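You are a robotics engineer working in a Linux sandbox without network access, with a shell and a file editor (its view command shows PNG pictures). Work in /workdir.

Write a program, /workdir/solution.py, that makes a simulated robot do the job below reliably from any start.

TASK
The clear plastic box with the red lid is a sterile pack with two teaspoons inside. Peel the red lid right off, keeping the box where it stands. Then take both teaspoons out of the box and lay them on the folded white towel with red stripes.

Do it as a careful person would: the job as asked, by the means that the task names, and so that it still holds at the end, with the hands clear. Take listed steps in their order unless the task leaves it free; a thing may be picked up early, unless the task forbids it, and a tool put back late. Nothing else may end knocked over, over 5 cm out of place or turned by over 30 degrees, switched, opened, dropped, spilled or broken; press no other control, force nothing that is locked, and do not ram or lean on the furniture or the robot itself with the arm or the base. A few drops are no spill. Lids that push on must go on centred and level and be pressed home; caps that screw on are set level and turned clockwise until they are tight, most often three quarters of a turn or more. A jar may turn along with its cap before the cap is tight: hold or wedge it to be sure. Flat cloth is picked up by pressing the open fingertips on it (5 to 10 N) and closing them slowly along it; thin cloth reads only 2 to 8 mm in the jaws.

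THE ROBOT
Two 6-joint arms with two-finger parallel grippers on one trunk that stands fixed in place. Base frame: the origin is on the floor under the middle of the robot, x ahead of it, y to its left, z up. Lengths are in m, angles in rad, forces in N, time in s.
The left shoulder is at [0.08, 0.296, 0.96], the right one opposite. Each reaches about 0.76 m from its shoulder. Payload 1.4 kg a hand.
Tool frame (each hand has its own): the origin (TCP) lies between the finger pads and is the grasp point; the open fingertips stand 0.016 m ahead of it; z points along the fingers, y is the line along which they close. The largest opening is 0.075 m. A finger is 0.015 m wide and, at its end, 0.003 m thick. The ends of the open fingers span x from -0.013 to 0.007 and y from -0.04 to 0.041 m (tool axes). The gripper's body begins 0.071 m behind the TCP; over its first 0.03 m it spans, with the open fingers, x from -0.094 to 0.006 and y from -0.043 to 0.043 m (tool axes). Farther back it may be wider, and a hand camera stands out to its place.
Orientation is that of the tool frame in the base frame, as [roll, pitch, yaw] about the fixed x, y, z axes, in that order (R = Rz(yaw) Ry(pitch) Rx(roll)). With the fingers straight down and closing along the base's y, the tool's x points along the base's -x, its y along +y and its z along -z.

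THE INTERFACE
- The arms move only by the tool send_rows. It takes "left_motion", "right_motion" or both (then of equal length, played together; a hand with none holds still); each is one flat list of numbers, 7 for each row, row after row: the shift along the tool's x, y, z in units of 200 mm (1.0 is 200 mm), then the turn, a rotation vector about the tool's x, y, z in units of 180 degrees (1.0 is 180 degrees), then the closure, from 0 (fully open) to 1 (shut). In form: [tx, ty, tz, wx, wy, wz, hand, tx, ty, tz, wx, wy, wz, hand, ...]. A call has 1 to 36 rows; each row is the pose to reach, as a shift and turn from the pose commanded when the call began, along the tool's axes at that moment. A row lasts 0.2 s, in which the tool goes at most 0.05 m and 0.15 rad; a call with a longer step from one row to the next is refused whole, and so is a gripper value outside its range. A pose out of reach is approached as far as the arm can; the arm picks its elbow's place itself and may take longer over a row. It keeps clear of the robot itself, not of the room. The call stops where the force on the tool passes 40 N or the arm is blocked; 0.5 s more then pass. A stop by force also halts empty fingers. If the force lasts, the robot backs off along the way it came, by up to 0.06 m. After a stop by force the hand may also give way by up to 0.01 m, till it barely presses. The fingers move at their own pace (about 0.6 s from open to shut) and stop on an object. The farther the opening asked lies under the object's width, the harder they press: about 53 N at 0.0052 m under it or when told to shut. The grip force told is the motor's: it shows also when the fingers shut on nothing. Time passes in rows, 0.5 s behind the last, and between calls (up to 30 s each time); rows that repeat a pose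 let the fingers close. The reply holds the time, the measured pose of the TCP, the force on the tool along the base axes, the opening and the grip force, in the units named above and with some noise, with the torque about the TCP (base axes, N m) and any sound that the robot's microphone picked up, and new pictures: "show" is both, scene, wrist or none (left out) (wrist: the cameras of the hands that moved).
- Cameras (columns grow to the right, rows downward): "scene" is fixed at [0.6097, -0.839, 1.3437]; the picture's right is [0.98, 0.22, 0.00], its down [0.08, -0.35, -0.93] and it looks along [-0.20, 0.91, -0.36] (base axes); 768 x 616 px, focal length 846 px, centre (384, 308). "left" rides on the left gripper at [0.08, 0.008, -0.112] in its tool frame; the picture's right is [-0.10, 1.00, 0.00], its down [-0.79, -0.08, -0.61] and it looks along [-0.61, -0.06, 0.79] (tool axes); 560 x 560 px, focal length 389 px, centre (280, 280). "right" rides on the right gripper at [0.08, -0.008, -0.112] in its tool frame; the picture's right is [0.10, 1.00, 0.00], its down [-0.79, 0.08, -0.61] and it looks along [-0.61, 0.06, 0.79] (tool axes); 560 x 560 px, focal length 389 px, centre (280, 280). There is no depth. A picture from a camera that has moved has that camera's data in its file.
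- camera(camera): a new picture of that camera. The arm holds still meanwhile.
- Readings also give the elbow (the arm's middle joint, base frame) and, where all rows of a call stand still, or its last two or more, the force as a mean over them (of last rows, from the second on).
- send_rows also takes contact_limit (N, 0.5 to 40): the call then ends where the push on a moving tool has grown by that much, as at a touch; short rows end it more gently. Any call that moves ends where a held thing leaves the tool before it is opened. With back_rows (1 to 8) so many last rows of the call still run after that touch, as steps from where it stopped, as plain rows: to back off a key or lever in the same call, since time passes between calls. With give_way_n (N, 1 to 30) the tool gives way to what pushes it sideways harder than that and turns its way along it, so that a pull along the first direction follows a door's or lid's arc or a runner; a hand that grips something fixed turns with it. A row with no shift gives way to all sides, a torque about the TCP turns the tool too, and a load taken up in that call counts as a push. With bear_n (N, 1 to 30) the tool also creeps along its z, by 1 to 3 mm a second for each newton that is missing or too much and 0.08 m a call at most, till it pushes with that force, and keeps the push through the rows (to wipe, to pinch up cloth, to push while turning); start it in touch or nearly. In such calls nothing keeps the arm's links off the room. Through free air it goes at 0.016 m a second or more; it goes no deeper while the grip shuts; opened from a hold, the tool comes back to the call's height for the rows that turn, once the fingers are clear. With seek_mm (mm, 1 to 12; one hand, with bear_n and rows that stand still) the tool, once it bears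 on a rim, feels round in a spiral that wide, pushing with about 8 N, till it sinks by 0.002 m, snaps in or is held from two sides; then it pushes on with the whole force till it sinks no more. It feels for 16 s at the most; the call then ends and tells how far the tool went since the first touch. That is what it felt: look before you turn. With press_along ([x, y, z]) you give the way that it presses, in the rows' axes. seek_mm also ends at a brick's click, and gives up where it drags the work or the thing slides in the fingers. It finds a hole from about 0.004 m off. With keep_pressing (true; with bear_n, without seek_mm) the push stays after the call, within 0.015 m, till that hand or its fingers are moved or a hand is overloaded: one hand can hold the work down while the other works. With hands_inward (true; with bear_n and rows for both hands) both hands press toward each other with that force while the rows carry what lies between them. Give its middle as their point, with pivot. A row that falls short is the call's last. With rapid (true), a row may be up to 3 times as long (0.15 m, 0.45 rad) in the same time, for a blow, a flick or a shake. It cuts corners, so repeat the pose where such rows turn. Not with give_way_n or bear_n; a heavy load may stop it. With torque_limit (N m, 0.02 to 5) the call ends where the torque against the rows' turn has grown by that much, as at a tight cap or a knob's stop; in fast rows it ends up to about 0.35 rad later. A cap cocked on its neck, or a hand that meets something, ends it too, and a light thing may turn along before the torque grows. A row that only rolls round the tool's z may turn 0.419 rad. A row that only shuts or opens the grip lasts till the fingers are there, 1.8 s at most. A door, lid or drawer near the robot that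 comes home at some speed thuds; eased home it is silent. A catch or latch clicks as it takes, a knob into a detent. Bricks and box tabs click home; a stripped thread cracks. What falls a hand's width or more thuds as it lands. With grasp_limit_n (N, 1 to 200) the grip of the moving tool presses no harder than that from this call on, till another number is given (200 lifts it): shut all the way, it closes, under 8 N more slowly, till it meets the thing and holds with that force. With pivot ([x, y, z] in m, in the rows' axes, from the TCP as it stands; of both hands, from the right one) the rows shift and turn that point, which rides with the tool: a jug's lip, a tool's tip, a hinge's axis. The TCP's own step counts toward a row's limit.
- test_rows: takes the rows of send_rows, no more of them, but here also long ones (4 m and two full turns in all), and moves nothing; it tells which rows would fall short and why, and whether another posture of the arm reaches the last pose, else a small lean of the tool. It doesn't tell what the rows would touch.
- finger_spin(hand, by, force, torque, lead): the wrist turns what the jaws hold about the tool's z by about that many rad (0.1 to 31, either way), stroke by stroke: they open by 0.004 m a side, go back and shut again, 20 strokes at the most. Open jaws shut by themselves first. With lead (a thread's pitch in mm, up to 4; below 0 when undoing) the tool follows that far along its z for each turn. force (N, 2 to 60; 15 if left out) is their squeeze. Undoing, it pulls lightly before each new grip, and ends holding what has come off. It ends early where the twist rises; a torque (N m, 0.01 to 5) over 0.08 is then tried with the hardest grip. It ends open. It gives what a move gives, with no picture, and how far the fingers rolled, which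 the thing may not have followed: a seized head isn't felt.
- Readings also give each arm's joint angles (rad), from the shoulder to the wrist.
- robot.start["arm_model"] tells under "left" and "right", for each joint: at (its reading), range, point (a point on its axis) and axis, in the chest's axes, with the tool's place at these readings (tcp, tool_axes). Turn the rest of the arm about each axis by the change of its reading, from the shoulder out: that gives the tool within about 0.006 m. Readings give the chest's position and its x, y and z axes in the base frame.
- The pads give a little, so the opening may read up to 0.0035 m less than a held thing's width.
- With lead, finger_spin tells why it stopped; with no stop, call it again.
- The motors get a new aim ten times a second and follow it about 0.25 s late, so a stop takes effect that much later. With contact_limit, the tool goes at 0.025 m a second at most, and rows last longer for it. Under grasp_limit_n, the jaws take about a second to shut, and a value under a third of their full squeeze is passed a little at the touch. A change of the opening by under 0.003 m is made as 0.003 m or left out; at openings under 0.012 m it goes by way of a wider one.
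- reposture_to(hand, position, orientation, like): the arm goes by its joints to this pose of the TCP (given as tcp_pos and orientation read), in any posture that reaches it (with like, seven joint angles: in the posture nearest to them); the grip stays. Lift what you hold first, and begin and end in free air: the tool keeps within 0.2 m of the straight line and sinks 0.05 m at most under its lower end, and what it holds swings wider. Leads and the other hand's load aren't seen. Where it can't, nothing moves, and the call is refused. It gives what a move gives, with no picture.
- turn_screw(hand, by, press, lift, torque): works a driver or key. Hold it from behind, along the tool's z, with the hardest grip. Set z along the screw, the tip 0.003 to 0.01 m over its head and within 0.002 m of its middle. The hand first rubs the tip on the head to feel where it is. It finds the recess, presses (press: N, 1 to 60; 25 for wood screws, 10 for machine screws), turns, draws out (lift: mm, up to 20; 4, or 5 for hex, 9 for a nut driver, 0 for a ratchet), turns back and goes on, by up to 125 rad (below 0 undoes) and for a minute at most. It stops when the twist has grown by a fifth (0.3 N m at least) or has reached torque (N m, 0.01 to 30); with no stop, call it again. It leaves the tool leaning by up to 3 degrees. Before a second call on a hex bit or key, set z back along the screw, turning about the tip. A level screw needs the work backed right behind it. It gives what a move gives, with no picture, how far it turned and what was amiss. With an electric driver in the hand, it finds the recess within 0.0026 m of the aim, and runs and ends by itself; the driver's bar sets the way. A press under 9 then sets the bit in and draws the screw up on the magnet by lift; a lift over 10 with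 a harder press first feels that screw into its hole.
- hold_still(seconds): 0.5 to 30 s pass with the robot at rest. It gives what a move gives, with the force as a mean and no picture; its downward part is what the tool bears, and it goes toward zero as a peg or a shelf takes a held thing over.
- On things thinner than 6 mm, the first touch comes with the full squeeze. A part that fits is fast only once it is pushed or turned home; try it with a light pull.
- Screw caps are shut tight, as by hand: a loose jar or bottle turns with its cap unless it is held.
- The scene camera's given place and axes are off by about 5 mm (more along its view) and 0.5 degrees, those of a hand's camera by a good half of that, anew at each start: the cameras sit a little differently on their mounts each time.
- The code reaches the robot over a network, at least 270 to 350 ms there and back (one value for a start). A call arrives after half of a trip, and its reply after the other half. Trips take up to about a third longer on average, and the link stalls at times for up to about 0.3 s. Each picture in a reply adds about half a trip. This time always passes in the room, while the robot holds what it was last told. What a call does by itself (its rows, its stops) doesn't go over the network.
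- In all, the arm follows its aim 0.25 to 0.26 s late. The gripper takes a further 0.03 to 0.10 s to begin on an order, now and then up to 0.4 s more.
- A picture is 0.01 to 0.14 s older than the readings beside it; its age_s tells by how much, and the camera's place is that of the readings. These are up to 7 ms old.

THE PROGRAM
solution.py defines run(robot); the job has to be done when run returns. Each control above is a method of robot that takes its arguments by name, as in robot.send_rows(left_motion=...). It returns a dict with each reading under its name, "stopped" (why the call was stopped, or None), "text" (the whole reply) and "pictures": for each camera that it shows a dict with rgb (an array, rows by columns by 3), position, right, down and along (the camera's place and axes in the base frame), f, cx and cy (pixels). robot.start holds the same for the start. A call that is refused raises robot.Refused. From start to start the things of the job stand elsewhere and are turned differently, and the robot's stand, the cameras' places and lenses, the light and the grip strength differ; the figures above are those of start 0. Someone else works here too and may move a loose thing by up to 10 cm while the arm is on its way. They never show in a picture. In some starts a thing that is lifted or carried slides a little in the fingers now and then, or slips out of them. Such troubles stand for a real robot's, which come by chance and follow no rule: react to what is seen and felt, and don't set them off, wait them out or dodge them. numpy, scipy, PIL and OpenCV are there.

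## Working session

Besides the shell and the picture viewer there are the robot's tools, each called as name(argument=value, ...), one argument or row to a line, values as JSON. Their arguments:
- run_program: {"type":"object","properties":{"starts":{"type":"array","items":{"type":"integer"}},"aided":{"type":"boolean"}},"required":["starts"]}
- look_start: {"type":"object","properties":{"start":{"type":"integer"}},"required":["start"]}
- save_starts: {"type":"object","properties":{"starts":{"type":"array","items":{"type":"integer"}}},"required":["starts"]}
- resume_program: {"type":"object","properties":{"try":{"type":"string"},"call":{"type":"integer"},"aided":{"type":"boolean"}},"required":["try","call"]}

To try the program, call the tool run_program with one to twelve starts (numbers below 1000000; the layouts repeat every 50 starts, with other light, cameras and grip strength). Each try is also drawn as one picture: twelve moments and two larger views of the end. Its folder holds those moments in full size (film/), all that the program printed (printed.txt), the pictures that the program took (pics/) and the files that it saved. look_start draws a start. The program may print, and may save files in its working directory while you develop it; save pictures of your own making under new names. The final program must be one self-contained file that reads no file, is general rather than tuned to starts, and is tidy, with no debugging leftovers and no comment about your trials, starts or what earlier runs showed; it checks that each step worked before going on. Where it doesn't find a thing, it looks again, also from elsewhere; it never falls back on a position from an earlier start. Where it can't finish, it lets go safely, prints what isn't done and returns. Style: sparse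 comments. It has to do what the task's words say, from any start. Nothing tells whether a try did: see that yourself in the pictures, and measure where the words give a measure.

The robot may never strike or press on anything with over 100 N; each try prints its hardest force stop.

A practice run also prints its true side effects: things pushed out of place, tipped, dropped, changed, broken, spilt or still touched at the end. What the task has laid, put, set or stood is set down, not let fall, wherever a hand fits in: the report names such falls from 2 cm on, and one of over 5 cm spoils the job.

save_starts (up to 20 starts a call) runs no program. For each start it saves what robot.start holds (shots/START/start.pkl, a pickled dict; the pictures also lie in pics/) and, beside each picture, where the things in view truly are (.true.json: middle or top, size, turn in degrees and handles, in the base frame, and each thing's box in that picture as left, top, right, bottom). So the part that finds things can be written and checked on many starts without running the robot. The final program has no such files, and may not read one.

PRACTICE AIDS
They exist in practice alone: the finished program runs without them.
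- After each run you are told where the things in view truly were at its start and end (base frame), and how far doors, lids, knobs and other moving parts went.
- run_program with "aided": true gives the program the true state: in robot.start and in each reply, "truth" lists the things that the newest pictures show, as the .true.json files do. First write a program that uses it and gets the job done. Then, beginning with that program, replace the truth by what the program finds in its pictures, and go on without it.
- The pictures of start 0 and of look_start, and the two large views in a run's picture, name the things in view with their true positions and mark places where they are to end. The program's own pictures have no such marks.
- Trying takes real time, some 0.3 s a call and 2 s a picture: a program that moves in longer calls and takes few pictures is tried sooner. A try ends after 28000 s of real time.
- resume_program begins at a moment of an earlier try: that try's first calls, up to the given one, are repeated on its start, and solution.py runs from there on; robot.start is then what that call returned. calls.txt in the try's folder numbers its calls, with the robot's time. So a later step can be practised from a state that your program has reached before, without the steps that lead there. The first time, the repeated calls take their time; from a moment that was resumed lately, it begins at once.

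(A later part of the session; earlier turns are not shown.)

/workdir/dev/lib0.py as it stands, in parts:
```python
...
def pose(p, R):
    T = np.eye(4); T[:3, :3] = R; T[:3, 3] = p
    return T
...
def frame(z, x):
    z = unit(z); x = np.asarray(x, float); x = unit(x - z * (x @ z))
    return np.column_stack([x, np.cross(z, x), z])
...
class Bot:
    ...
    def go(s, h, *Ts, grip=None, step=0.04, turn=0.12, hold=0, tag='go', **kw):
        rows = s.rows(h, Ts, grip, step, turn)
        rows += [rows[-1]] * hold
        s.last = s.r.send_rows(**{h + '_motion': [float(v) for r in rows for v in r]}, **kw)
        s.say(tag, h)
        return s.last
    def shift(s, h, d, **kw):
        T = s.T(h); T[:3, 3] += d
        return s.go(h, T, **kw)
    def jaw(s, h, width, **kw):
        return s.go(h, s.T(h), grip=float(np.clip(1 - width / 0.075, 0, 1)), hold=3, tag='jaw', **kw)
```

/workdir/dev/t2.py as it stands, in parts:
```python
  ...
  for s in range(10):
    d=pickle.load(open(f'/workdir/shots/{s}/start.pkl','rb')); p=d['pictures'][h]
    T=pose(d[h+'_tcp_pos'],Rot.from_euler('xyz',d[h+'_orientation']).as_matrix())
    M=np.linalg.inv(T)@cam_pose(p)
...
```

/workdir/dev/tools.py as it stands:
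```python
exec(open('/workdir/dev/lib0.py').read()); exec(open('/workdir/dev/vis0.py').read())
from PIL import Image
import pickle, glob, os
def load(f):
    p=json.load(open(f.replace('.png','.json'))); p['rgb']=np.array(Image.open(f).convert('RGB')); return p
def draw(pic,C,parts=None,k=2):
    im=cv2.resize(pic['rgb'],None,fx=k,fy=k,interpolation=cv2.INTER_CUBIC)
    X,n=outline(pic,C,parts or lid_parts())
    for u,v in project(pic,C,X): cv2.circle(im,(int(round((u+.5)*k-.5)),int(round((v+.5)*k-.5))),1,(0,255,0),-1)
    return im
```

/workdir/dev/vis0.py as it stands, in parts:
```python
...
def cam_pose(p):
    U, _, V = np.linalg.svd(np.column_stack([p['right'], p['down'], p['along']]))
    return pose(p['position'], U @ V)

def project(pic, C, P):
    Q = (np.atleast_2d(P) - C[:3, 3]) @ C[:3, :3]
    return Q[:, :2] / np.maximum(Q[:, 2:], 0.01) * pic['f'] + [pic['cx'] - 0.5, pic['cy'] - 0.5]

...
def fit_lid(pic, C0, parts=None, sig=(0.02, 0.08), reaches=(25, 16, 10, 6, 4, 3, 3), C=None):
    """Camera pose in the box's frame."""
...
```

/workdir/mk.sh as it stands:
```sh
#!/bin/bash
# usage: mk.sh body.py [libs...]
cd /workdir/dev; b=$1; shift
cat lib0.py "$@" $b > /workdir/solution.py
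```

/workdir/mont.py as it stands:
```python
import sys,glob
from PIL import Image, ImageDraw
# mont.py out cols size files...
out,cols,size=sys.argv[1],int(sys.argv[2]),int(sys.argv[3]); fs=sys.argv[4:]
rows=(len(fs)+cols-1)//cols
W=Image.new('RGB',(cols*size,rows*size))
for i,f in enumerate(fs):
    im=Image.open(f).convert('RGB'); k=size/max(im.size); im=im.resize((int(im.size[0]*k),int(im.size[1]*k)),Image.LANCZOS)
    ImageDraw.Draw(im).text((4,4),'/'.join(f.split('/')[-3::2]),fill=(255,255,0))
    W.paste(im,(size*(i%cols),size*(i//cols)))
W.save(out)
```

View /tmp/a.png

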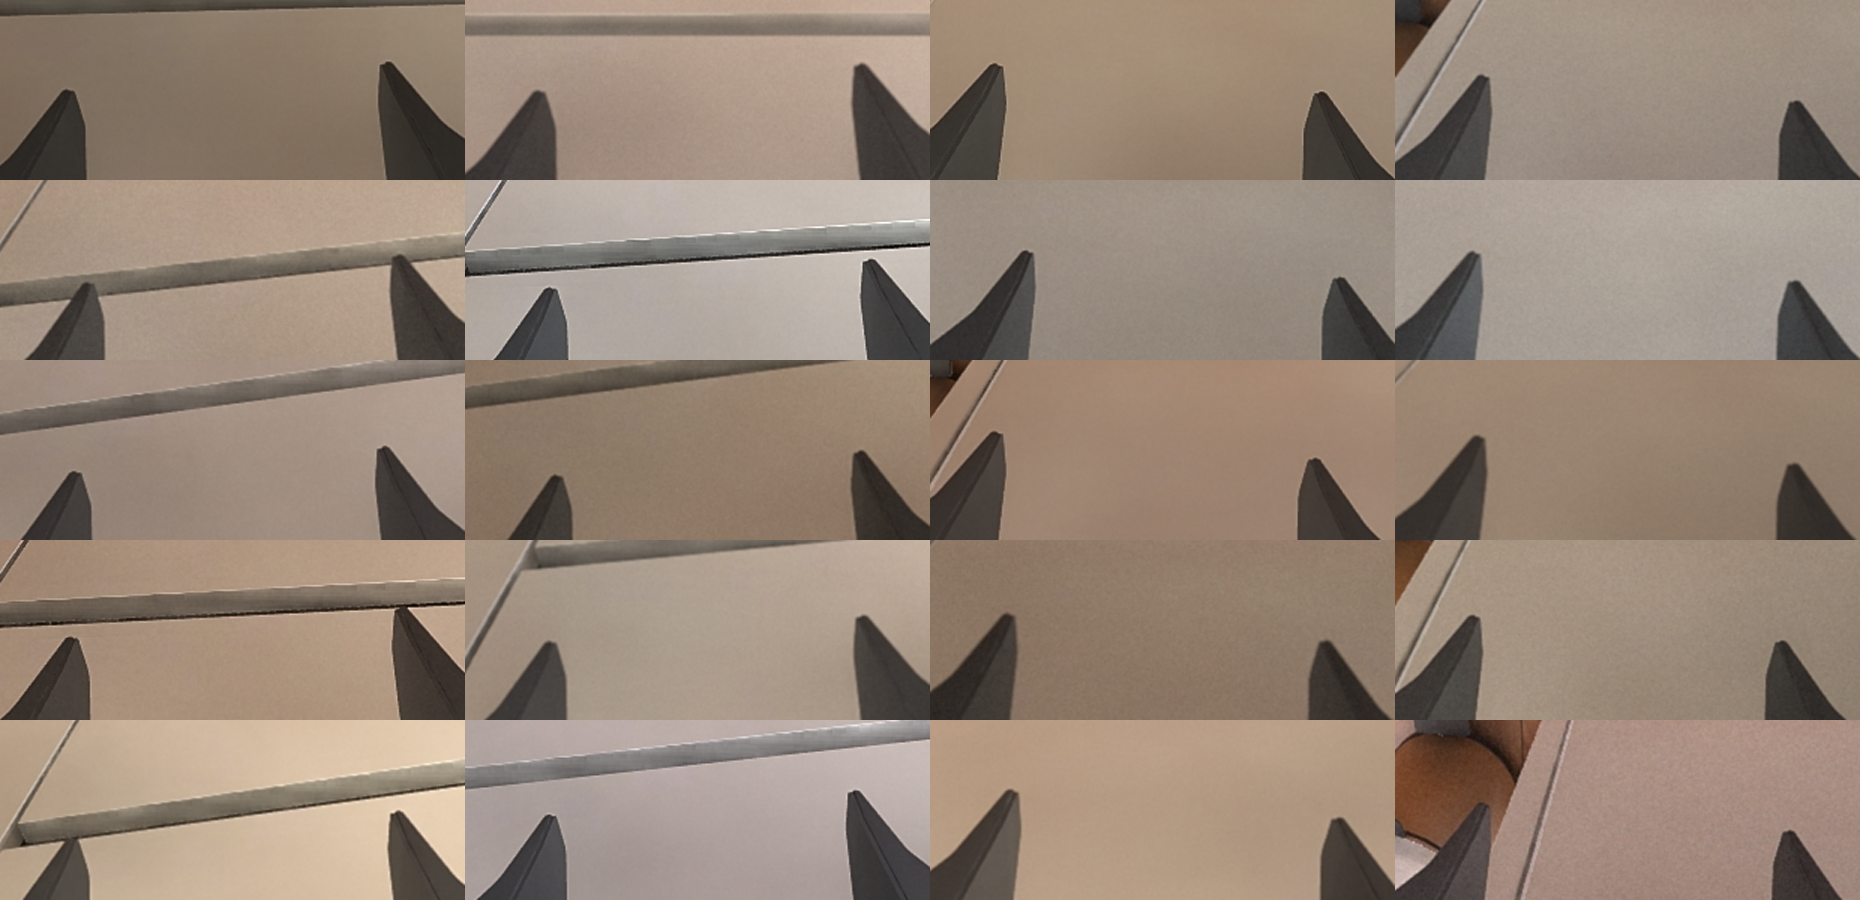

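```bash
cd /workdir/dev; cat > t3.py <<'E'
from tools import *
# mean image of each tip (right camera mirrored), aligned by ECC
imgs=[]
for h in ('left','right'):
  for s in range(30):
    g=pickle.load(open(f'/workdir/shots/{s}/start.pkl','rb'))['pictures'][h]['rgb'].astype('f4')[...,0]
    imgs.append(g if h=='left' else g[:,::-1].copy())
out=[]
for (u,v) in [(172,236),(380,216)]:
    ref=None; offs=[]
    for it in range(3):
        acc=[]; offs=[]
        for g in imgs:
            w=np.log(g[v-40:v+70,u-55:u+55]+5)
            if ref is None: ref=np.log(imgs[2][v-40:v+70,u-55:u+55]+5)
            r=cv2.matchTemplate(w,ref[20:-20,20:-20],cv2.TM_CCOEFF_NORMED); j,i=np.unravel_index(r.argmax(),r.shape)
            j=np.clip(j,1,39); i=np.clip(i,1,39)
            sub=lambda a,b,c:0.5*(a-c)/(a-2*b+c)
            o=np.array([i-20+sub(*r[j,i-1:i+2]),j-20+sub(*r[j-1:j+2,i])]); offs.append(o)
        offs=np.array(offs); offs-=offs.mean(0)
        for g,o in zip(imgs,offs):
            a=cv2.getRectSubPix(g,(110,110),(u-0.5+o[0],v+14.5+o[1])); acc.append((a-np.percentile(a,5))/(np.percentile(a,70)-np.percentile(a,5)))
        m=np.median(acc,0).astype('f4'); ref=np.log(np.clip(m,0,2)*100+45)
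    print(offs.std(0),offs[:30].mean(0),np.abs(offs).max(0))
    big=cv2.resize(m,None,fx=8,fy=8,interpolation=cv2.INTER_CUBIC)
    c=max(cv2.findContours((big<0.55).astype('u1'),cv2.RETR_EXTERNAL,cv2.CHAIN_APPROX_NONE)[0],key=len)
    ap=cv2.approxPolyDP(c,3,True)[:,0]; print(((ap+0.5)/8-0.5+[u-55,v-40]).round(1).tolist())
    out.append(np.clip(big*200,0,255).astype('u1'))
Image.fromarray(np.hstack(out)).save('/tmp/a.png')
for h in ('left','right'):
    Ms=[]
    for s in range(30):
        d=pickle.load(open(f'/workdir/shots/{s}/start.pkl','rb')); p=d['pictures'][h]
        Ms.append(np.linalg.inv(pose(d[h+'_tcp_pos'],Rot.from_euler('xyz',d[h+'_orientation']).as_matrix()))@cam_pose(p))
    print(np.mean(Ms,0),np.std(Ms,0)[:3,3])
    if h=='left':
        for P in [(0.007,-0.0375,0.016),(0.007,-0.0405,0.016),(0.002,-0.0375,0.016),(-0.008,-0.0375,0.016),(0.007,0.0375,0.016),(0.007,0.0405,0.016),(-0.008,0.0375,0.016)]: print(P,project(p,np.mean(Ms,0),P))
E
python3 t3.py
```

```text
[5.4305 5.7176] [-0.2738  1.4377] [13.6824 14.9705]
[[179.3, 239.8], [174.3, 238.4], [171.1, 240.4], [141.8, 281.4], [136.8, 286.9], [117.4, 305.4], [187.3, 305.4], [186.2, 262.4], [181.1, 244.2]]
[5.1848 5.9157] [-0.7054  1.1312] [11.7125 14.4514]
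[[380.6, 222.8], [379.7, 225.2], [378.3, 247.2], [382.6, 285.4], [434.4, 285.4], [434.4, 271.8], [425.1, 264.9], [417.9, 257.8], [388.1, 222.1], [386.4, 221.1], [384.3, 220.9]]
[[-0.0977 -0.787  -0.6091  0.0801]
 [ 0.9952 -0.0771 -0.06    0.0079]
 [ 0.0002 -0.6121  0.7908 -0.1117]
 [ 0.      0.      0.      1.    ]] [0.0005 0.0004 0.0002]
(0.007, -0.0375, 0.016) [[179.8091 234.5736]]
(0.007, -0.0405, 0.016) [[172.1031 235.2346]]
(0.002, -0.0375, 0.016) [[183.0726 245.5987]]
(-0.008, -0.0375, 0.016) [[189.2207 266.3684]]
(0.007, 0.0375, 0.016) [[378.7288 217.5111]]
(0.007, 0.0405, 0.016) [[386.9449 216.8064]]
(-0.008, 0.0375, 0.016) [[376.5261 251.2611]]
[[ 0.0973 -0.7871 -0.6091  0.08  ]
 [ 0.9953  0.077   0.0596 -0.0078]
 [-0.     -0.612   0.7909 -0.1109]
 [ 0.      0.      0.      1.    ]] [0.0003 0.0004 0.0002]
```

View /tmp/a.png

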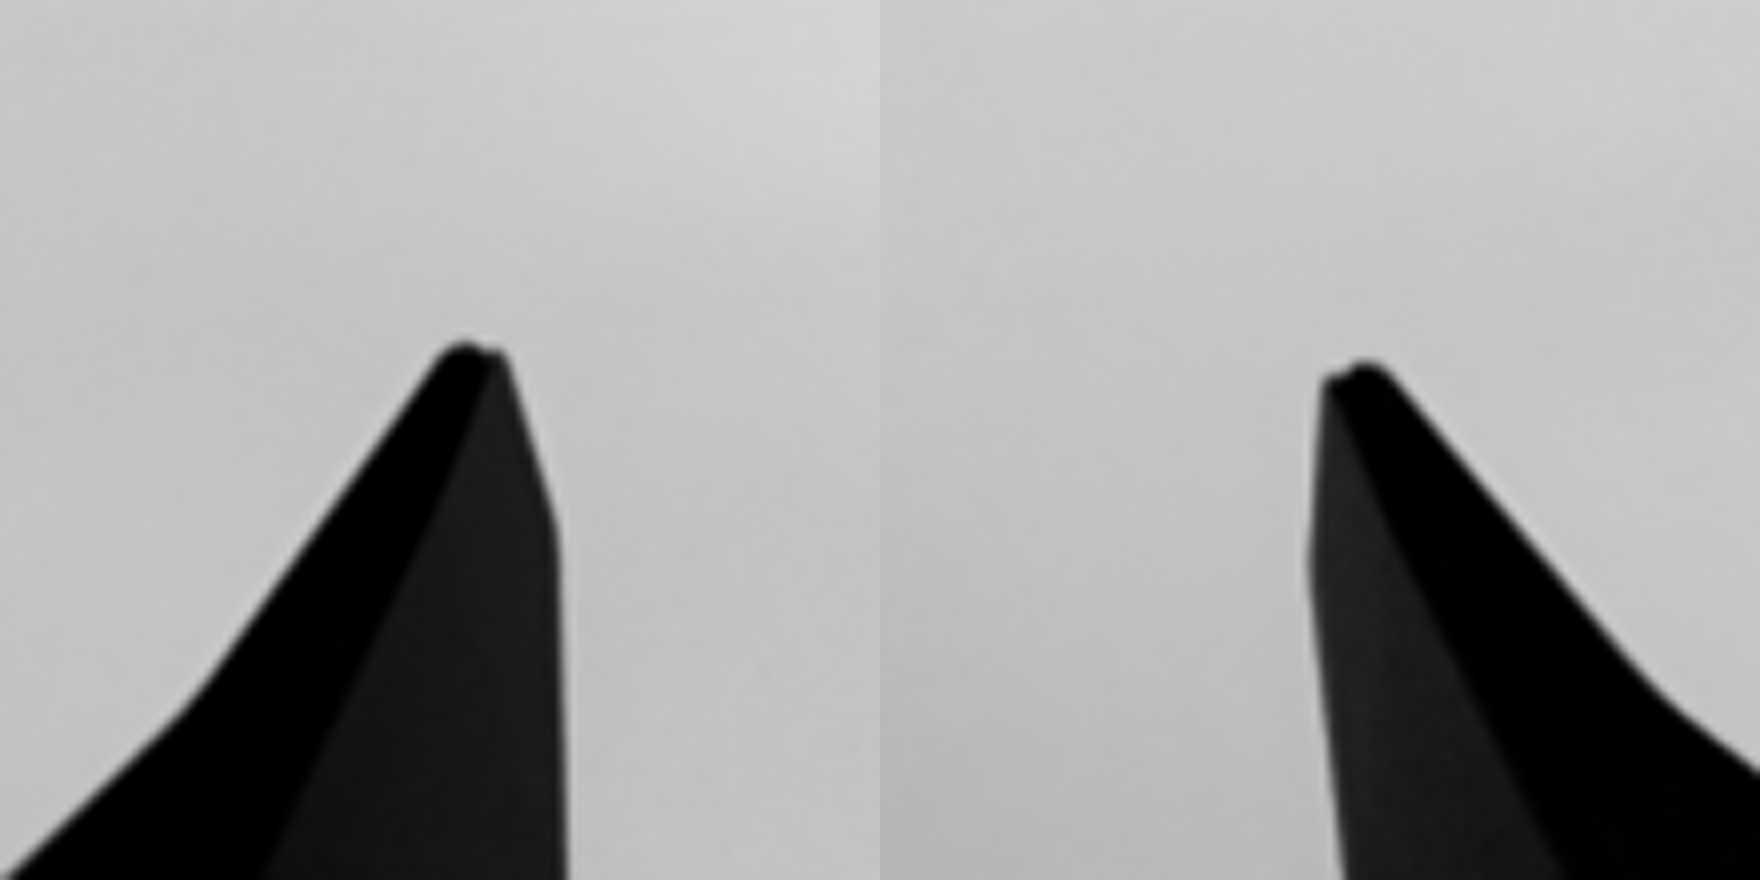

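```bash
cd /workdir/dev; cat > lib1.py <<'E'

TIPS = [((0.004, -0.040, 0.008), [(179.6, 239.8), (174.3, 238.4), (171.1, 240.4), (141.8, 281.4), (136.8, 286.9), (117.4, 305.4), (187.3, 305.4), (186.2, 262.4)]),
        ((0.004, 0.040, 0.008), [(380.4, 222.8), (378.3, 247.2), (382.6, 285.4), (434.4, 285.4), (434.4, 271.8), (417.9, 257.8), (388.1, 222.1), (384.3, 220.9)])]

def nominal_mount(h):
    s = 1 if h == 'left' else -1
    return pose([0.08, s * 0.0079, -0.1113], frame([-0.6091, -s * 0.0598, 0.7908], [-s * 0.0975, 0.9952, 0.0]))

def fit_mount(h, pic):
    g = np.log(pic['rgb'][..., 0].astype(np.float32) + 8)
    if h == 'right': g = g[:, ::-1].copy()
    offs, scores = [], []
    for _, poly in TIPS:
        poly = np.array(poly); apex = poly[np.argmin(poly[:, 1])]
        u0, v0 = int(apex[0]) - 35, int(apex[1]) - 12
        big = np.ones((56 * 8, 70 * 8), np.float32)
        cv2.fillPoly(big, [np.round((poly - [u0, v0] + 0.5) * 8 - 0.5).astype(np.int32)], 0)
        t = cv2.GaussianBlur(cv2.resize(big, (70, 56), interpolation=cv2.INTER_AREA), (0, 0), 0.8)
        r = cv2.matchTemplate(g[v0 - 25:v0 + 81, u0 - 25:u0 + 95], t, cv2.TM_CCOEFF_NORMED)
        j, i = np.array(np.unravel_index(r[1:-1, 1:-1].argmax(), (49, 49))) + 1
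        peak = lambda a, b, c: 0.5 * (a - c) / min(a - 2 * b + c, -1e-6)
        offs.append([i - 25 + peak(*r[j, i - 1:i + 2]), j - 25 + peak(*r[j - 1:j + 2, i])]); scores.append(r[j, i])
    M = nominal_mount('left'); P = np.array([p for p, _ in TIPS]); want = project(pic, M, P) + offs
    r = least_squares(lambda d: np.r_[(project(pic, pose(M[:3, 3] + d, M[:3, :3]), P) - want).ravel(), d / 0.008], np.zeros(3), x_scale=0.001)
    d = r.x * ([1, 1, 1] if h == 'left' else [1, -1, 1])
    M = nominal_mount(h); M[:3, 3] += d
    return M, min(scores), np.abs(r.fun[:4]).max()

class Dev(Bot):
    def __init__(s, robot, B=None):
        super().__init__(robot)
        s.dp = {h: np.zeros(3) for h in ('left', 'right')}; s.dR = {h: np.eye(3) for h in ('left', 'right')}
        s.M = {}; s.B = B
    def mounts(s):
        for h in ('left', 'right'):
            s.M[h], sc, e = fit_mount(h, s.r.start['pictures'][h]); print('mount', h, s.M[h][:3, 3], sc, e)
    def truth(s, name):
        return [t for t in s.last['truth'] if t['name'] == name]
    def true(s, h):
        T = s.T(h); return pose(T[:3, 3] + s.dp[h], T[:3, :3] @ s.dR[h])
    def toread(s, h, T):
        return pose(T[:3, 3] - s.dp[h], T[:3, :3] @ s.dR[h].T)
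    def at(s, h, *Tb, **kw):
        return s.go(h, *[s.toread(h, s.B @ T) for T in Tb], **kw)
    def look(s, h, sig=(0.02, 0.08), reaches=(25, 16, 10, 6, 4, 3, 3)):
        pic = s.last['pictures'][h]
        C0 = np.linalg.inv(s.B) @ s.true(h) @ s.M[h]
        C, q, m = fit_lid(pic, C0, sig=sig, reaches=reaches)
        if C is None or q < 0.3:
            print('look failed', q); return
        Tb = C @ np.linalg.inv(s.M[h]); T = s.B @ Tb; R = s.T(h)
        s.dp[h] = T[:3, 3] - R[:3, 3]; s.dR[h] = R[:3, :3].T @ T[:3, :3]
        print(f'  look {h} q={q:.2f} m={m:.2f} tcp_in_box={Tb[:3,3]} z={Tb[:3,2]} x={Tb[:3,0]} dp={s.dp[h]} dR={np.degrees(Rot.from_matrix(s.dR[h]).as_rotvec())}')
        return Tb
def back(T, d, up=0.0):
    T = T.copy(); T[:3, 3] -= d * T[:3, 2]; T[2, 3] += up; return T
def aim(yaw, dip, side):
    """fingers point along yaw, dipped; jaws close in the vertical plane; camera on the given side (+1 left)."""
    y, d = np.radians(yaw), np.radians(dip)
    return frame([np.cos(y) * np.cos(d), np.sin(y) * np.cos(d), -np.sin(d)], [-side * np.sin(y), side * np.cos(y), 0])
E
cat > t4.py <<'E'
from tools import *
exec(open('lib1.py').read())
for s in range(30):
    d=pickle.load(open(f'/workdir/shots/{s}/start.pkl','rb'))
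    print(s,*[(lambda r:f"{(r[0][:3,3]-nominal_mount(h)[:3,3])*1000} {r[1]:.2f} {r[2]:.2f}")(fit_mount(h,d['pictures'][h])) for h in ('left','right')])
E
python3 t4.py
cat > e2.py <<'E'

def run(robot):
    b = Dev(robot); b.mounts()
    c = b.truth('lid')[0]['centre']; b.B = pose([c[0], c[1], 0.9], np.eye(3))
    b.shift('right', [0, 0, 0.14])
    R = aim(75, 15, 1)
    tip = np.array([-0.02, -0.0425, 0.058])
    G = pose(tip - 0.016 * R[:, 2], R)
    b.at('right', back(G, 0.10, 0.06), grip=0.4, show='both'); b.look('right')
    b.at('right', back(G, 0.05, 0.02), show='both'); b.look('right')
    b.at('right', back(G, 0.02, 0.0), show='both'); b.look('right')
    b.at('right', back(G, 0.02, 0.0), show='both'); b.look('right')
    b.at('right', G, step=0.01, show='both'); b.look('right')
    b.jaw('right', 0, show='both')
    b.shift('right', [0, 0, 0.015], step=0.005, show='both')
    b.shift('right', [0, 0, 0.015], step=0.005, show='both')
    b.shift('right', [0, 0, 0.015], step=0.005, show='both')
E
../mk.sh e2.py vis0.py lib1.py
```

```text
0 [-4.6152  2.7351 -0.1701] 0.97 0.41 [-4.7646  2.9971  1.6974] 0.97 0.76
1 [ 0.2079 -0.5861 -0.7859] 0.87 0.89 [-1.5915 -3.173  -0.8808] 0.96 0.71
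2 [ 2.5091  2.9967 -0.1753] 0.98 0.73 [-1.8594  3.524   0.7454] 0.95 0.58
3 [-6.305   1.0245  7.4926] 0.79 3.39 [-1.5312  0.7163  1.0496] 0.98 0.32
4 [-0.0226  1.3617  6.564 ] 0.74 0.50 [-4.5671 -0.8092  3.7418] 0.97 0.20
5 [-4.8295  0.966   1.3476] 0.99 0.56 [-0.5385 -1.1217 -0.3224] 0.97 0.70
6 [-1.2202 -1.7626  6.9271] 0.83 1.65 [-2.8029  0.3614  2.2605] 0.96 0.54
7 [ 5.0972 -0.1426 -1.3595] 0.98 0.56 [-0.7214 -0.2775  0.927 ] 0.99 0.50
8 [-0.2145 -0.1137 -0.4379] 0.99 0.33 [ 0.9518  1.587  -1.9724] 0.97 0.14
9 [ 0.4245  0.8579 -4.3045] 0.97 0.98 [ 2.8136 -0.4595 -0.6691] 0.80 0.40
10 [ 2.0362 -1.4263  0.987 ] 0.82 0.89 [-0.4782  3.3628 -0.814 ] 0.97 1.15
11 [ 7.9333  0.3049 -2.1737] 0.98 0.27 [-1.1356  0.4075 -0.7283] 0.83 0.08
12 [ 2.9628  1.921  -1.5596] 0.83 0.24 [-2.7979 -1.899   1.5595] 0.97 0.76
13 [ 0.9628 -0.7526 -1.6751] 0.85 0.53 [ 2.3341 -0.8725 -1.4868] 0.96 0.36
14 [ 3.8524 -0.0478 -0.3014] 0.98 0.53 [ 0.3756  1.6041 -0.3036] 0.98 0.50
15 [ 0.2149 -1.2786  4.3602] 0.83 0.64 [ 0.9997 -3.3289 -1.0073] 0.96 0.81
16 [ 5.5639 -1.2248  1.9902] 0.90 2.29 [ 0.7408  2.423  -0.0524] 0.97 0.82
17 [ 3.4     0.3905 -0.5001] 0.84 0.06 [ 1.1946 -1.2382  1.5767] 0.96 0.47
18 [ 0.6123  2.0771 -1.8657] 0.81 0.67 [-2.3845 -1.6129  1.8065] 0.97 0.16
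19 [ 3.946  -4.0015 -0.4811] 0.97 0.79 [-0.8375  1.2591  0.1084] 0.97 1.07
20 [-1.0105  0.2283 -0.6133] 0.99 0.01 [-1.127  -2.2641  1.6742] 0.98 0.51
21 [4.0853 1.5226 1.8276] 0.82 1.56 [ 3.4471 -1.5567 -2.5043] 0.95 0.19
22 [-1.4721 -0.3282 -2.3137] 0.90 0.29 [ 2.0192  0.9029 -3.2422] 0.96 0.34
23 [-1.5469 -1.3449  3.7817] 0.78 0.89 [-1.5082  3.9611  0.8976] 0.93 1.20
24 [-2.2771  0.9361  1.4448] 0.81 0.43 [-0.0094 -0.7659 -1.8382] 0.95 0.03
25 [-1.1782  1.1636  0.1591] 0.76 0.70 [-2.6268 -0.959   1.3907] 0.97 0.64
26 [-0.506  -0.7382  3.7216] 0.98 0.11 [-0.5539  1.8942 -0.7343] 0.70 0.79
27 [-2.1211  0.4148 -0.4652] 0.78 0.31 [-4.112   0.9266 -0.5646] 0.96 0.89
28 [-2.1932  1.2874  3.1406] 0.81 0.49 [ 7.374   0.8577 -2.4855] 0.94 0.19
29 [ 2.325  -0.9786 -2.5784] 0.84 0.10 [ 2.5083 -1.2983 -2.4414] 0.96 0.08
```

run_program(
  starts=[1],
  aided=true,
)

```text
start 1: the program ran to its end; ended at 21 s after 10 calls; force stops 0; side effects: food box was pushed out of place; food box/cap is still touched; picture: runs/004_start1/film.png
truly, at the start (base frame, m): food box middle [0.55, 0.13, 0.93], turned 0.0 degrees; teaspoon middle [0.55, 0.142, 0.912], turned 1.0 degrees; folded tea towel middle [0.49, -0.191, 0.908], turned -176.0 degrees; teaspoon middle [0.55, 0.118, 0.911], turned 1.0 degrees; lid middle [0.55, 0.13, 0.959], turned 0.0 degrees; cutlery drawer middle [0.623, 0.406, 0.726], slid to 0.0 (shut 0.0, open 0.42); crockery cupboard door middle [0.427, -0.182, 0.475], turned to 0.0 degrees (shut 0.0, open 100.0)
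truly, at the end (base frame, m): food box middle [0.546, 0.128, 0.941], turned -1.0 degrees; teaspoon middle [0.545, 0.137, 0.92], turned 0.0 degrees; folded tea towel middle [0.49, -0.191, 0.908], turned -176.0 degrees; teaspoon middle [0.545, 0.112, 0.925], turned 0.0 degrees; lid middle [0.549, 0.134, 0.969], turned -1.0 degrees; mug middle [0.73, 0.19, 0.947], turned 160.0 degrees; mug middle [0.72, 0.315, 0.947], turned -150.0 degrees; cutlery drawer middle [0.623, 0.406, 0.726], slid to 0.0 (shut 0.0, open 0.42)
truly, parts that move: cutlery drawer slides from 0 (shut) to 420 (open) mm: 0 at the start, 0 to 0 on the way, 0 at the end; crockery cupboard door turns from 0 (shut) to 100 (open) degrees: 0 at the start, 0 to 0 on the way, 0 at the end
414, 0.885, 0.0, 1.302, -0.164, 0.721, 1.309] stop=None
     ["right joints allow a turn about the tool's z of: [0.698, -3.316]"]
        food box [0.55, 0.13, 0.93] 0.0 0 [0.9, 0.961]
        teaspoon [0.55, 0.142, 0.912] 1.0 23 [0.899, 0.924]
        teaspoon [0.55, 0.118, 0.911] 1.0 9 [0.902, 0.921]
        lid [0.55, 0.13, 0.959] 0.0 0 [0.951, 0.968]
  look right q=0.62 m=0.10 tcp_in_box=[-0.0252 -0.0573  0.0673] z=[ 0.2517  0.9346 -0.2512] x=[-0.9661  0.258  -0.008 ] dp=[-0.0141 -0.0048  0.009 ] dR=[-2.2086 -0.3797 -5.3079]
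[14.5] jaw right p=[0.5399 0.0787 0.9587] o=[ 1.857 -0.075  2.864] F=[-4.6, -2.4, 0.1] M=[0.13, 0.02, -0.04] w=0.0168 g=51.0 q=[0.415, 0.89, 0.0, 1.297, -0.173, 0.719, 1.307] stop=None
     ["right joints allow a turn about the tool's z of: [0.698, -3.316]"]
        food box [0.55, 0.131, 0.933] 0.0 3 [0.899, 0.966]
        teaspoon [0.55, 0.143, 0.913] 2.0 20 [0.901, 0.926]
        teaspoon [0.55, 0.118, 0.914] 1.0 7 [0.904, 0.924]
        lid [0.55, 0.133, 0.962] 0.0 3 [0.95, 0.973]
[16.5] go right p=[0.5411 0.0799 0.9637] o=[ 1.862 -0.078  2.866] F=[-0.8, -0.3, -2.0] M=[0.14, -0.17, 0.0] w=0.0164 g=51.3 q=[0.415, 0.89, 0.0, 1.271, -0.14, 0.719, 1.306] stop=None
     ["right joints allow a turn about the tool's z of: [0.698, -3.316]"]
        food box [0.551, 0.132, 0.935] 0.0 6 [0.898, 0.972]
        teaspoon [0.55, 0.143, 0.915] 1.0 18 [0.902, 0.929]
        teaspoon [0.55, 0.118, 0.917] 1.0 6 [0.906, 0.928]
        lid [0.552, 0.135, 0.964] 0.0 6 [0.949, 0.979]
[18.6] go right p=[0.5397 0.0801 0.9711] o=[ 1.878 -0.092  2.859] F=[0.5, 1.1, -3.4] M=[0.1, -0.12, 0.01] w=0.016 g=51.5 q=[0.419, 0.873, 0.0, 1.258, -0.091, 0.728, 1.306] stop=None
     ["right joints allow a turn about the tool's z of: [0.698, -3.316]"]
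        food box [0.549, 0.13, 0.938] 0.0 9 [0.897, 0.98]
        teaspoon [0.548, 0.14, 0.918] 1.0 12 [0.903, 0.932]
        teaspoon [0.548, 0.115, 0.921] 1.0 8 [0.908, 0.935]
        lid [0.55, 0.135, 0.967] 0.0 9 [0.946, 0.988]
[20.6] go right p=[0.5383 0.0792 0.976 ] o=[ 1.902 -0.117  2.852] F=[1.0, -0.2, -3.3] M=[-0.01, -0.05, 0.05] w=0.016 g=51.1 q=[0.419, 0.86, 0.0, 1.237, -0.023, 0.733, 1.306] stop=None
     ["right joints allow a turn about the tool's z of: [0.698, -3.316]"]
        food box [0.546, 0.128, 0.941] -1.0 12 [0.896, 0.986]
        teaspoon [0.545, 0.137, 0.92] 0.0 11 [0.904, 0.936]
        teaspoon [0.545, 0.113, 0.924] 0.0 9 [0.909, 0.94]
        lid [0.549, 0.134, 0.969] -1.0 12 [0.944, 0.994]
```

```bash
cd /workdir/runs/004_start1; cat > /workdir/pp.sh <<'E'
#!/bin/bash
grep -v 'joints allow a turn[^,]*, [-0-9.]*\]"\]$' $1/printed.txt | grep -v '^        ' | cut -c1-${2:-240}
E
chmod +x /workdir/pp.sh; /workdir/pp.sh .; cd pics; python3 /workdir/mont.py /tmp/a.png 3 660 002_right.png 004_right.png 006_right.png 007_right.png 010_right.png 010_scene.png
```

```text
mount left [ 0.0802  0.0073 -0.1121] 0.8716081 0.890569307030205
mount right [ 0.0784 -0.0111 -0.1122] 0.9580992 0.7124254008263904
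[1.6] go right p=[ 0.3026 -0.3006  1.0229] o=[ 3.134 -0.007 -3.142] F=[-4.1, -0.2, -3.5] M=[0.03, -0.06, -0.02] w=0.075 g=0.0 q=[-0.005, 0.073, 0.0, 1.581, 1.496, 1.564, -0.005] stop=None
[4.9] go right p=[ 0.5029 -0.0225  1.0544] o=[1.832 0.012 2.869] F=[4.0, -0.7, 1.7] M=[-0.1, 0.02, -0.04] w=0.045 g=0.0 q=[0.246, 0.494, 0.0, 1.555, 0.014, 0.578, 1.134] stop=None
  look right q=0.72 m=0.07 tcp_in_box=[-0.0602 -0.1559  0.1639] z=[ 0.2626  0.9365 -0.2322] x=[-0.9639  0.2437 -0.1072] dp=[-0.0131 -0.0034  0.0095] dR=[-1.5434  0.0406 -5.6491]
[6.9] go right p=[0.5201 0.0283 0.9823] o=[ 1.866 -0.103  2.867] F=[-9.2, -4.1, 0.9] M=[0.0, 0.06, 0.04] w=0.045 g=0.0 q=[0.335, 0.719, 0.0, 1.487, -0.129, 0.641, 1.26] stop=None
  look right q=0.78 m=0.13 tcp_in_box=[-0.0453 -0.1084  0.0921] z=[ 0.2386  0.9353 -0.2613] x=[-0.9682  0.2499  0.0103] dp=[-0.0154 -0.0067  0.0098] dR=[-1.6927 -0.2542 -5.454 ]
[8.7] go right p=[0.5381 0.0611 0.9573] o=[ 1.864 -0.105  2.859] F=[-9.1, -3.1, 1.2] M=[-0.03, 0.02, 0.07] w=0.045 g=0.0 q=[0.386, 0.86, 0.0, 1.351, -0.173, 0.691, 1.309] stop=None
  look right q=0.65 m=0.07 tcp_in_box=[-0.0268 -0.0753  0.0666] z=[ 0.2415  0.936  -0.2561] x=[-0.9673  0.2533  0.0137] dp=[-0.0149 -0.0064  0.0093] dR=[-1.8698  0.0313 -5.4479]
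[10.3] go right p=[0.5392 0.0613 0.9568] o=[ 1.857 -0.089  2.852] F=[3.1, 0.6, 0.5] M=[-0.02, 0.07, 0.02] w=0.045 g=0.1 q=[0.386, 0.859, 0.0, 1.363, -0.197, 0.7, 1.309] stop=None
  look right q=0.63 m=0.06 tcp_in_box=[-0.0252 -0.0739  0.0659] z=[ 0.2612  0.9331 -0.2473] x=[-0.9631  0.2691 -0.0016] dp=[-0.0144 -0.0052  0.0091] dR=[-2.0367 -0.4305 -5.2666]
[12.1] go right p=[0.5389 0.0775 0.9583] o=[ 1.864 -0.083  2.862] F=[-9.1, -4.6, 0.0] M=[0.04, -0.05, 0.09] w=0.045 g=0.0 q=[0.414, 0.885, 0.0, 1.302, -0.164, 0.721, 1.309] stop=None
  look right q=0.62 m=0.10 tcp_in_box=[-0.0252 -0.0573  0.0673] z=[ 0.2517  0.9346 -0.2512] x=[-0.9661  0.258  -0.008 ] dp=[-0.0141 -0.0048  0.009 ] dR=[-2.2086 -0.3797 -5.3079]
[14.5] jaw right p=[0.5399 0.0787 0.9587] o=[ 1.857 -0.075  2.864] F=[-4.6, -2.4, 0.1] M=[0.13, 0.02, -0.04] w=0.0168 g=51.0 q=[0.415, 0.89, 0.0, 1.297, -0.173, 0.719, 1.307] stop=None
[16.5] go right p=[0.5411 0.0799 0.9637] o=[ 1.862 -0.078  2.866] F=[-0.8, -0.3, -2.0] M=[0.14, -0.17, 0.0] w=0.0164 g=51.3 q=[0.415, 0.89, 0.0, 1.271, -0.14, 0.719, 1.306] stop=None
[18.6] go right p=[0.5397 0.0801 0.9711] o=[ 1.878 -0.092  2.859] F=[0.5, 1.1, -3.4] M=[0.1, -0.12, 0.01] w=0.016 g=51.5 q=[0.419, 0.873, 0.0, 1.258, -0.091, 0.728, 1.306] stop=None
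[20.6] go right p=[0.5383 0.0792 0.976 ] o=[ 1.902 -0.117  2.852] F=[1.0, -0.2, -3.3] M=[-0.01, -0.05, 0.05] w=0.016 g=51.1 q=[0.419, 0.86, 0.0, 1.237, -0.023, 0.733, 1.306] stop=None
```

View /tmp/a.png

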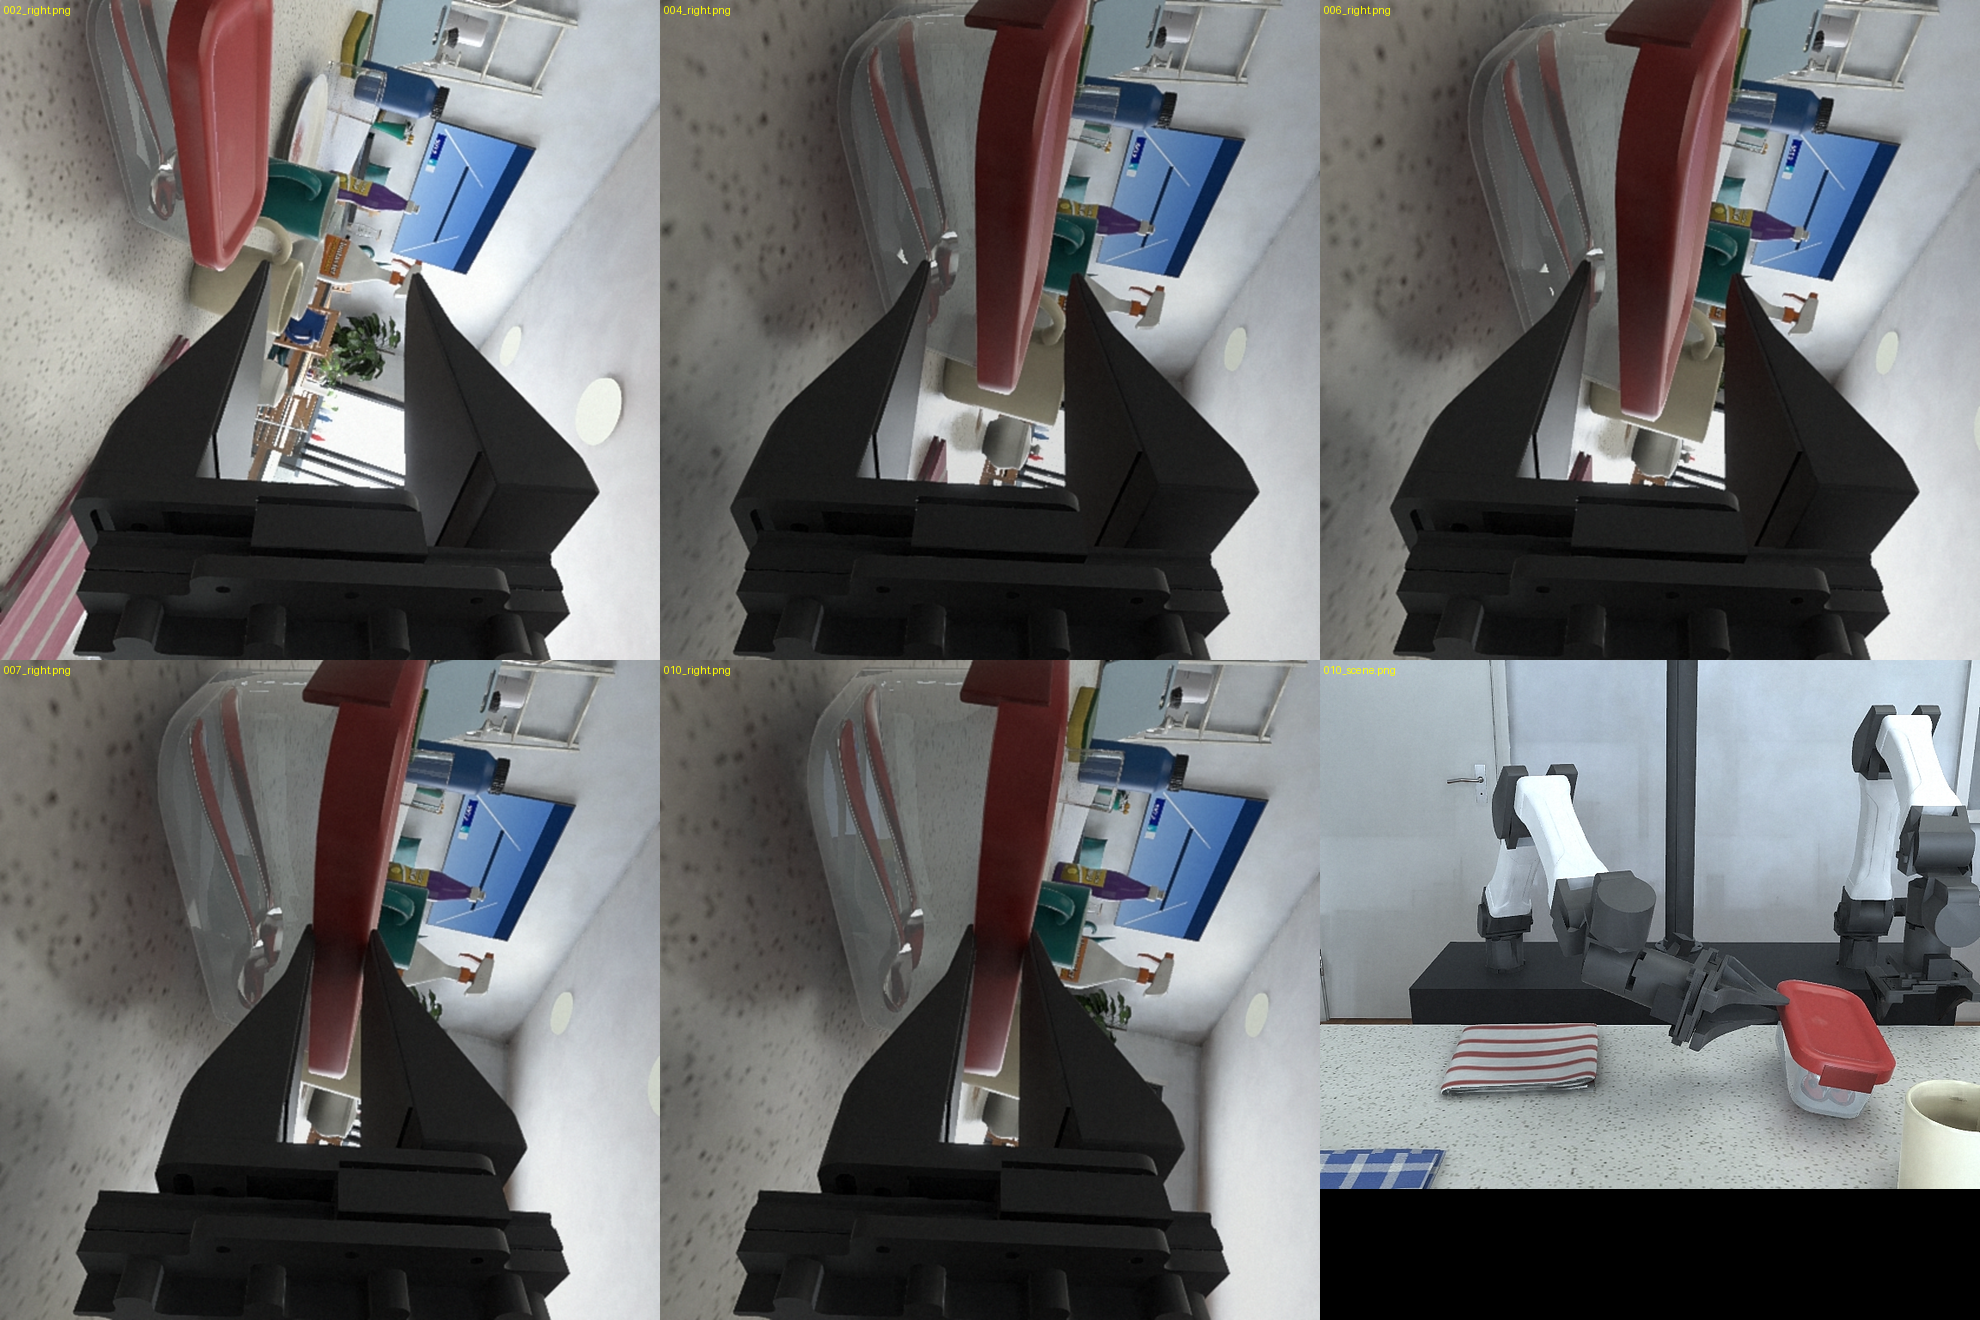

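```bash
cd /workdir/dev; cat > t5.py <<'E'
from tools import *
def rect(p,T,origin,u,v,ur,vr,res=0.00025):
    U,V=np.meshgrid(np.arange(*ur,res),np.arange(*vr,res))
    P=np.array(origin)+U[...,None]*np.array(u)+V[...,None]*np.array(v)
    uv=project(p,np.linalg.inv(T)@cam_pose(p),P.reshape(-1,3)).reshape(*U.shape,2).astype('f4')
    im=cv2.remap(p['rgb'],uv[...,0],uv[...,1],cv2.INTER_CUBIC)
    im=(255*(im/255.)**0.55).astype('u1')
    for k in range(0,im.shape[1],40): im[::4,k]=(0,255,0)
    for k in range(0,im.shape[0],40): im[k,::4]=(0,255,0)
    im[:,int(-ur[0]/res)]=(255,0,0); im[int(-vr[0]/res)]=(255,0,0)
    return im
def TT(d,h): return pose(d[h+'_tcp_pos'],Rot.from_euler('xyz',d[h+'_orientation']).as_matrix())
ims=[]
for s,h,o,u in [(4,'left',(0,-0.0375,0),(1,0,0)),(0,'left',(0,-0.0375,0),(1,0,0)),(1,'right',(0,0,0),(0,1,0)),(26,'right',(0,0,0),(0,1,0))]:
    d=pickle.load(open(f'/workdir/shots/{s}/start.pkl','rb'))
    ims.append(rect(d['pictures']['scene'],TT(d,h),o,u,(0,0,1),(-0.12,0.12),(-0.16,0.04)))
Image.fromarray(np.vstack([np.hstack(ims[:2]),np.hstack(ims[2:])])).save('/tmp/a.png')
p=load('/workdir/runs/004_start1/pics/002_right.png'); M=nominal_mount('right'); M[:3,3]=[0.0784,-0.0111,-0.1122]
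def hit(u,v,x):
    d=M[:3,:3]@[(u-279.5)/389,(v-279.5)/389,1]; return M[:3,3]+d*(x-M[0,3])/d[0]
for uv in [(268,260),(214,330),(165,370),(122,410),(72,500),(197,478),(412,273),(455,330),(510,378),(588,460),(598,492),(500,485)]:
    print(uv,hit(uv[0]*560/660,uv[1]*560/660,0.006))
E
python3 t5.py
```

```text
Traceback (most recent call last):
  File "/workdir/dev/t5.py", line 18, in <module>
    p=load('/workdir/runs/004_start1/pics/002_right.png'); M=nominal_mount('right'); M[:3,3]=[0.0784,-0.0111,-0.1122]
                                                             ^^^^^^^^^^^^^
NameError: name 'nominal_mount' is not defined
```

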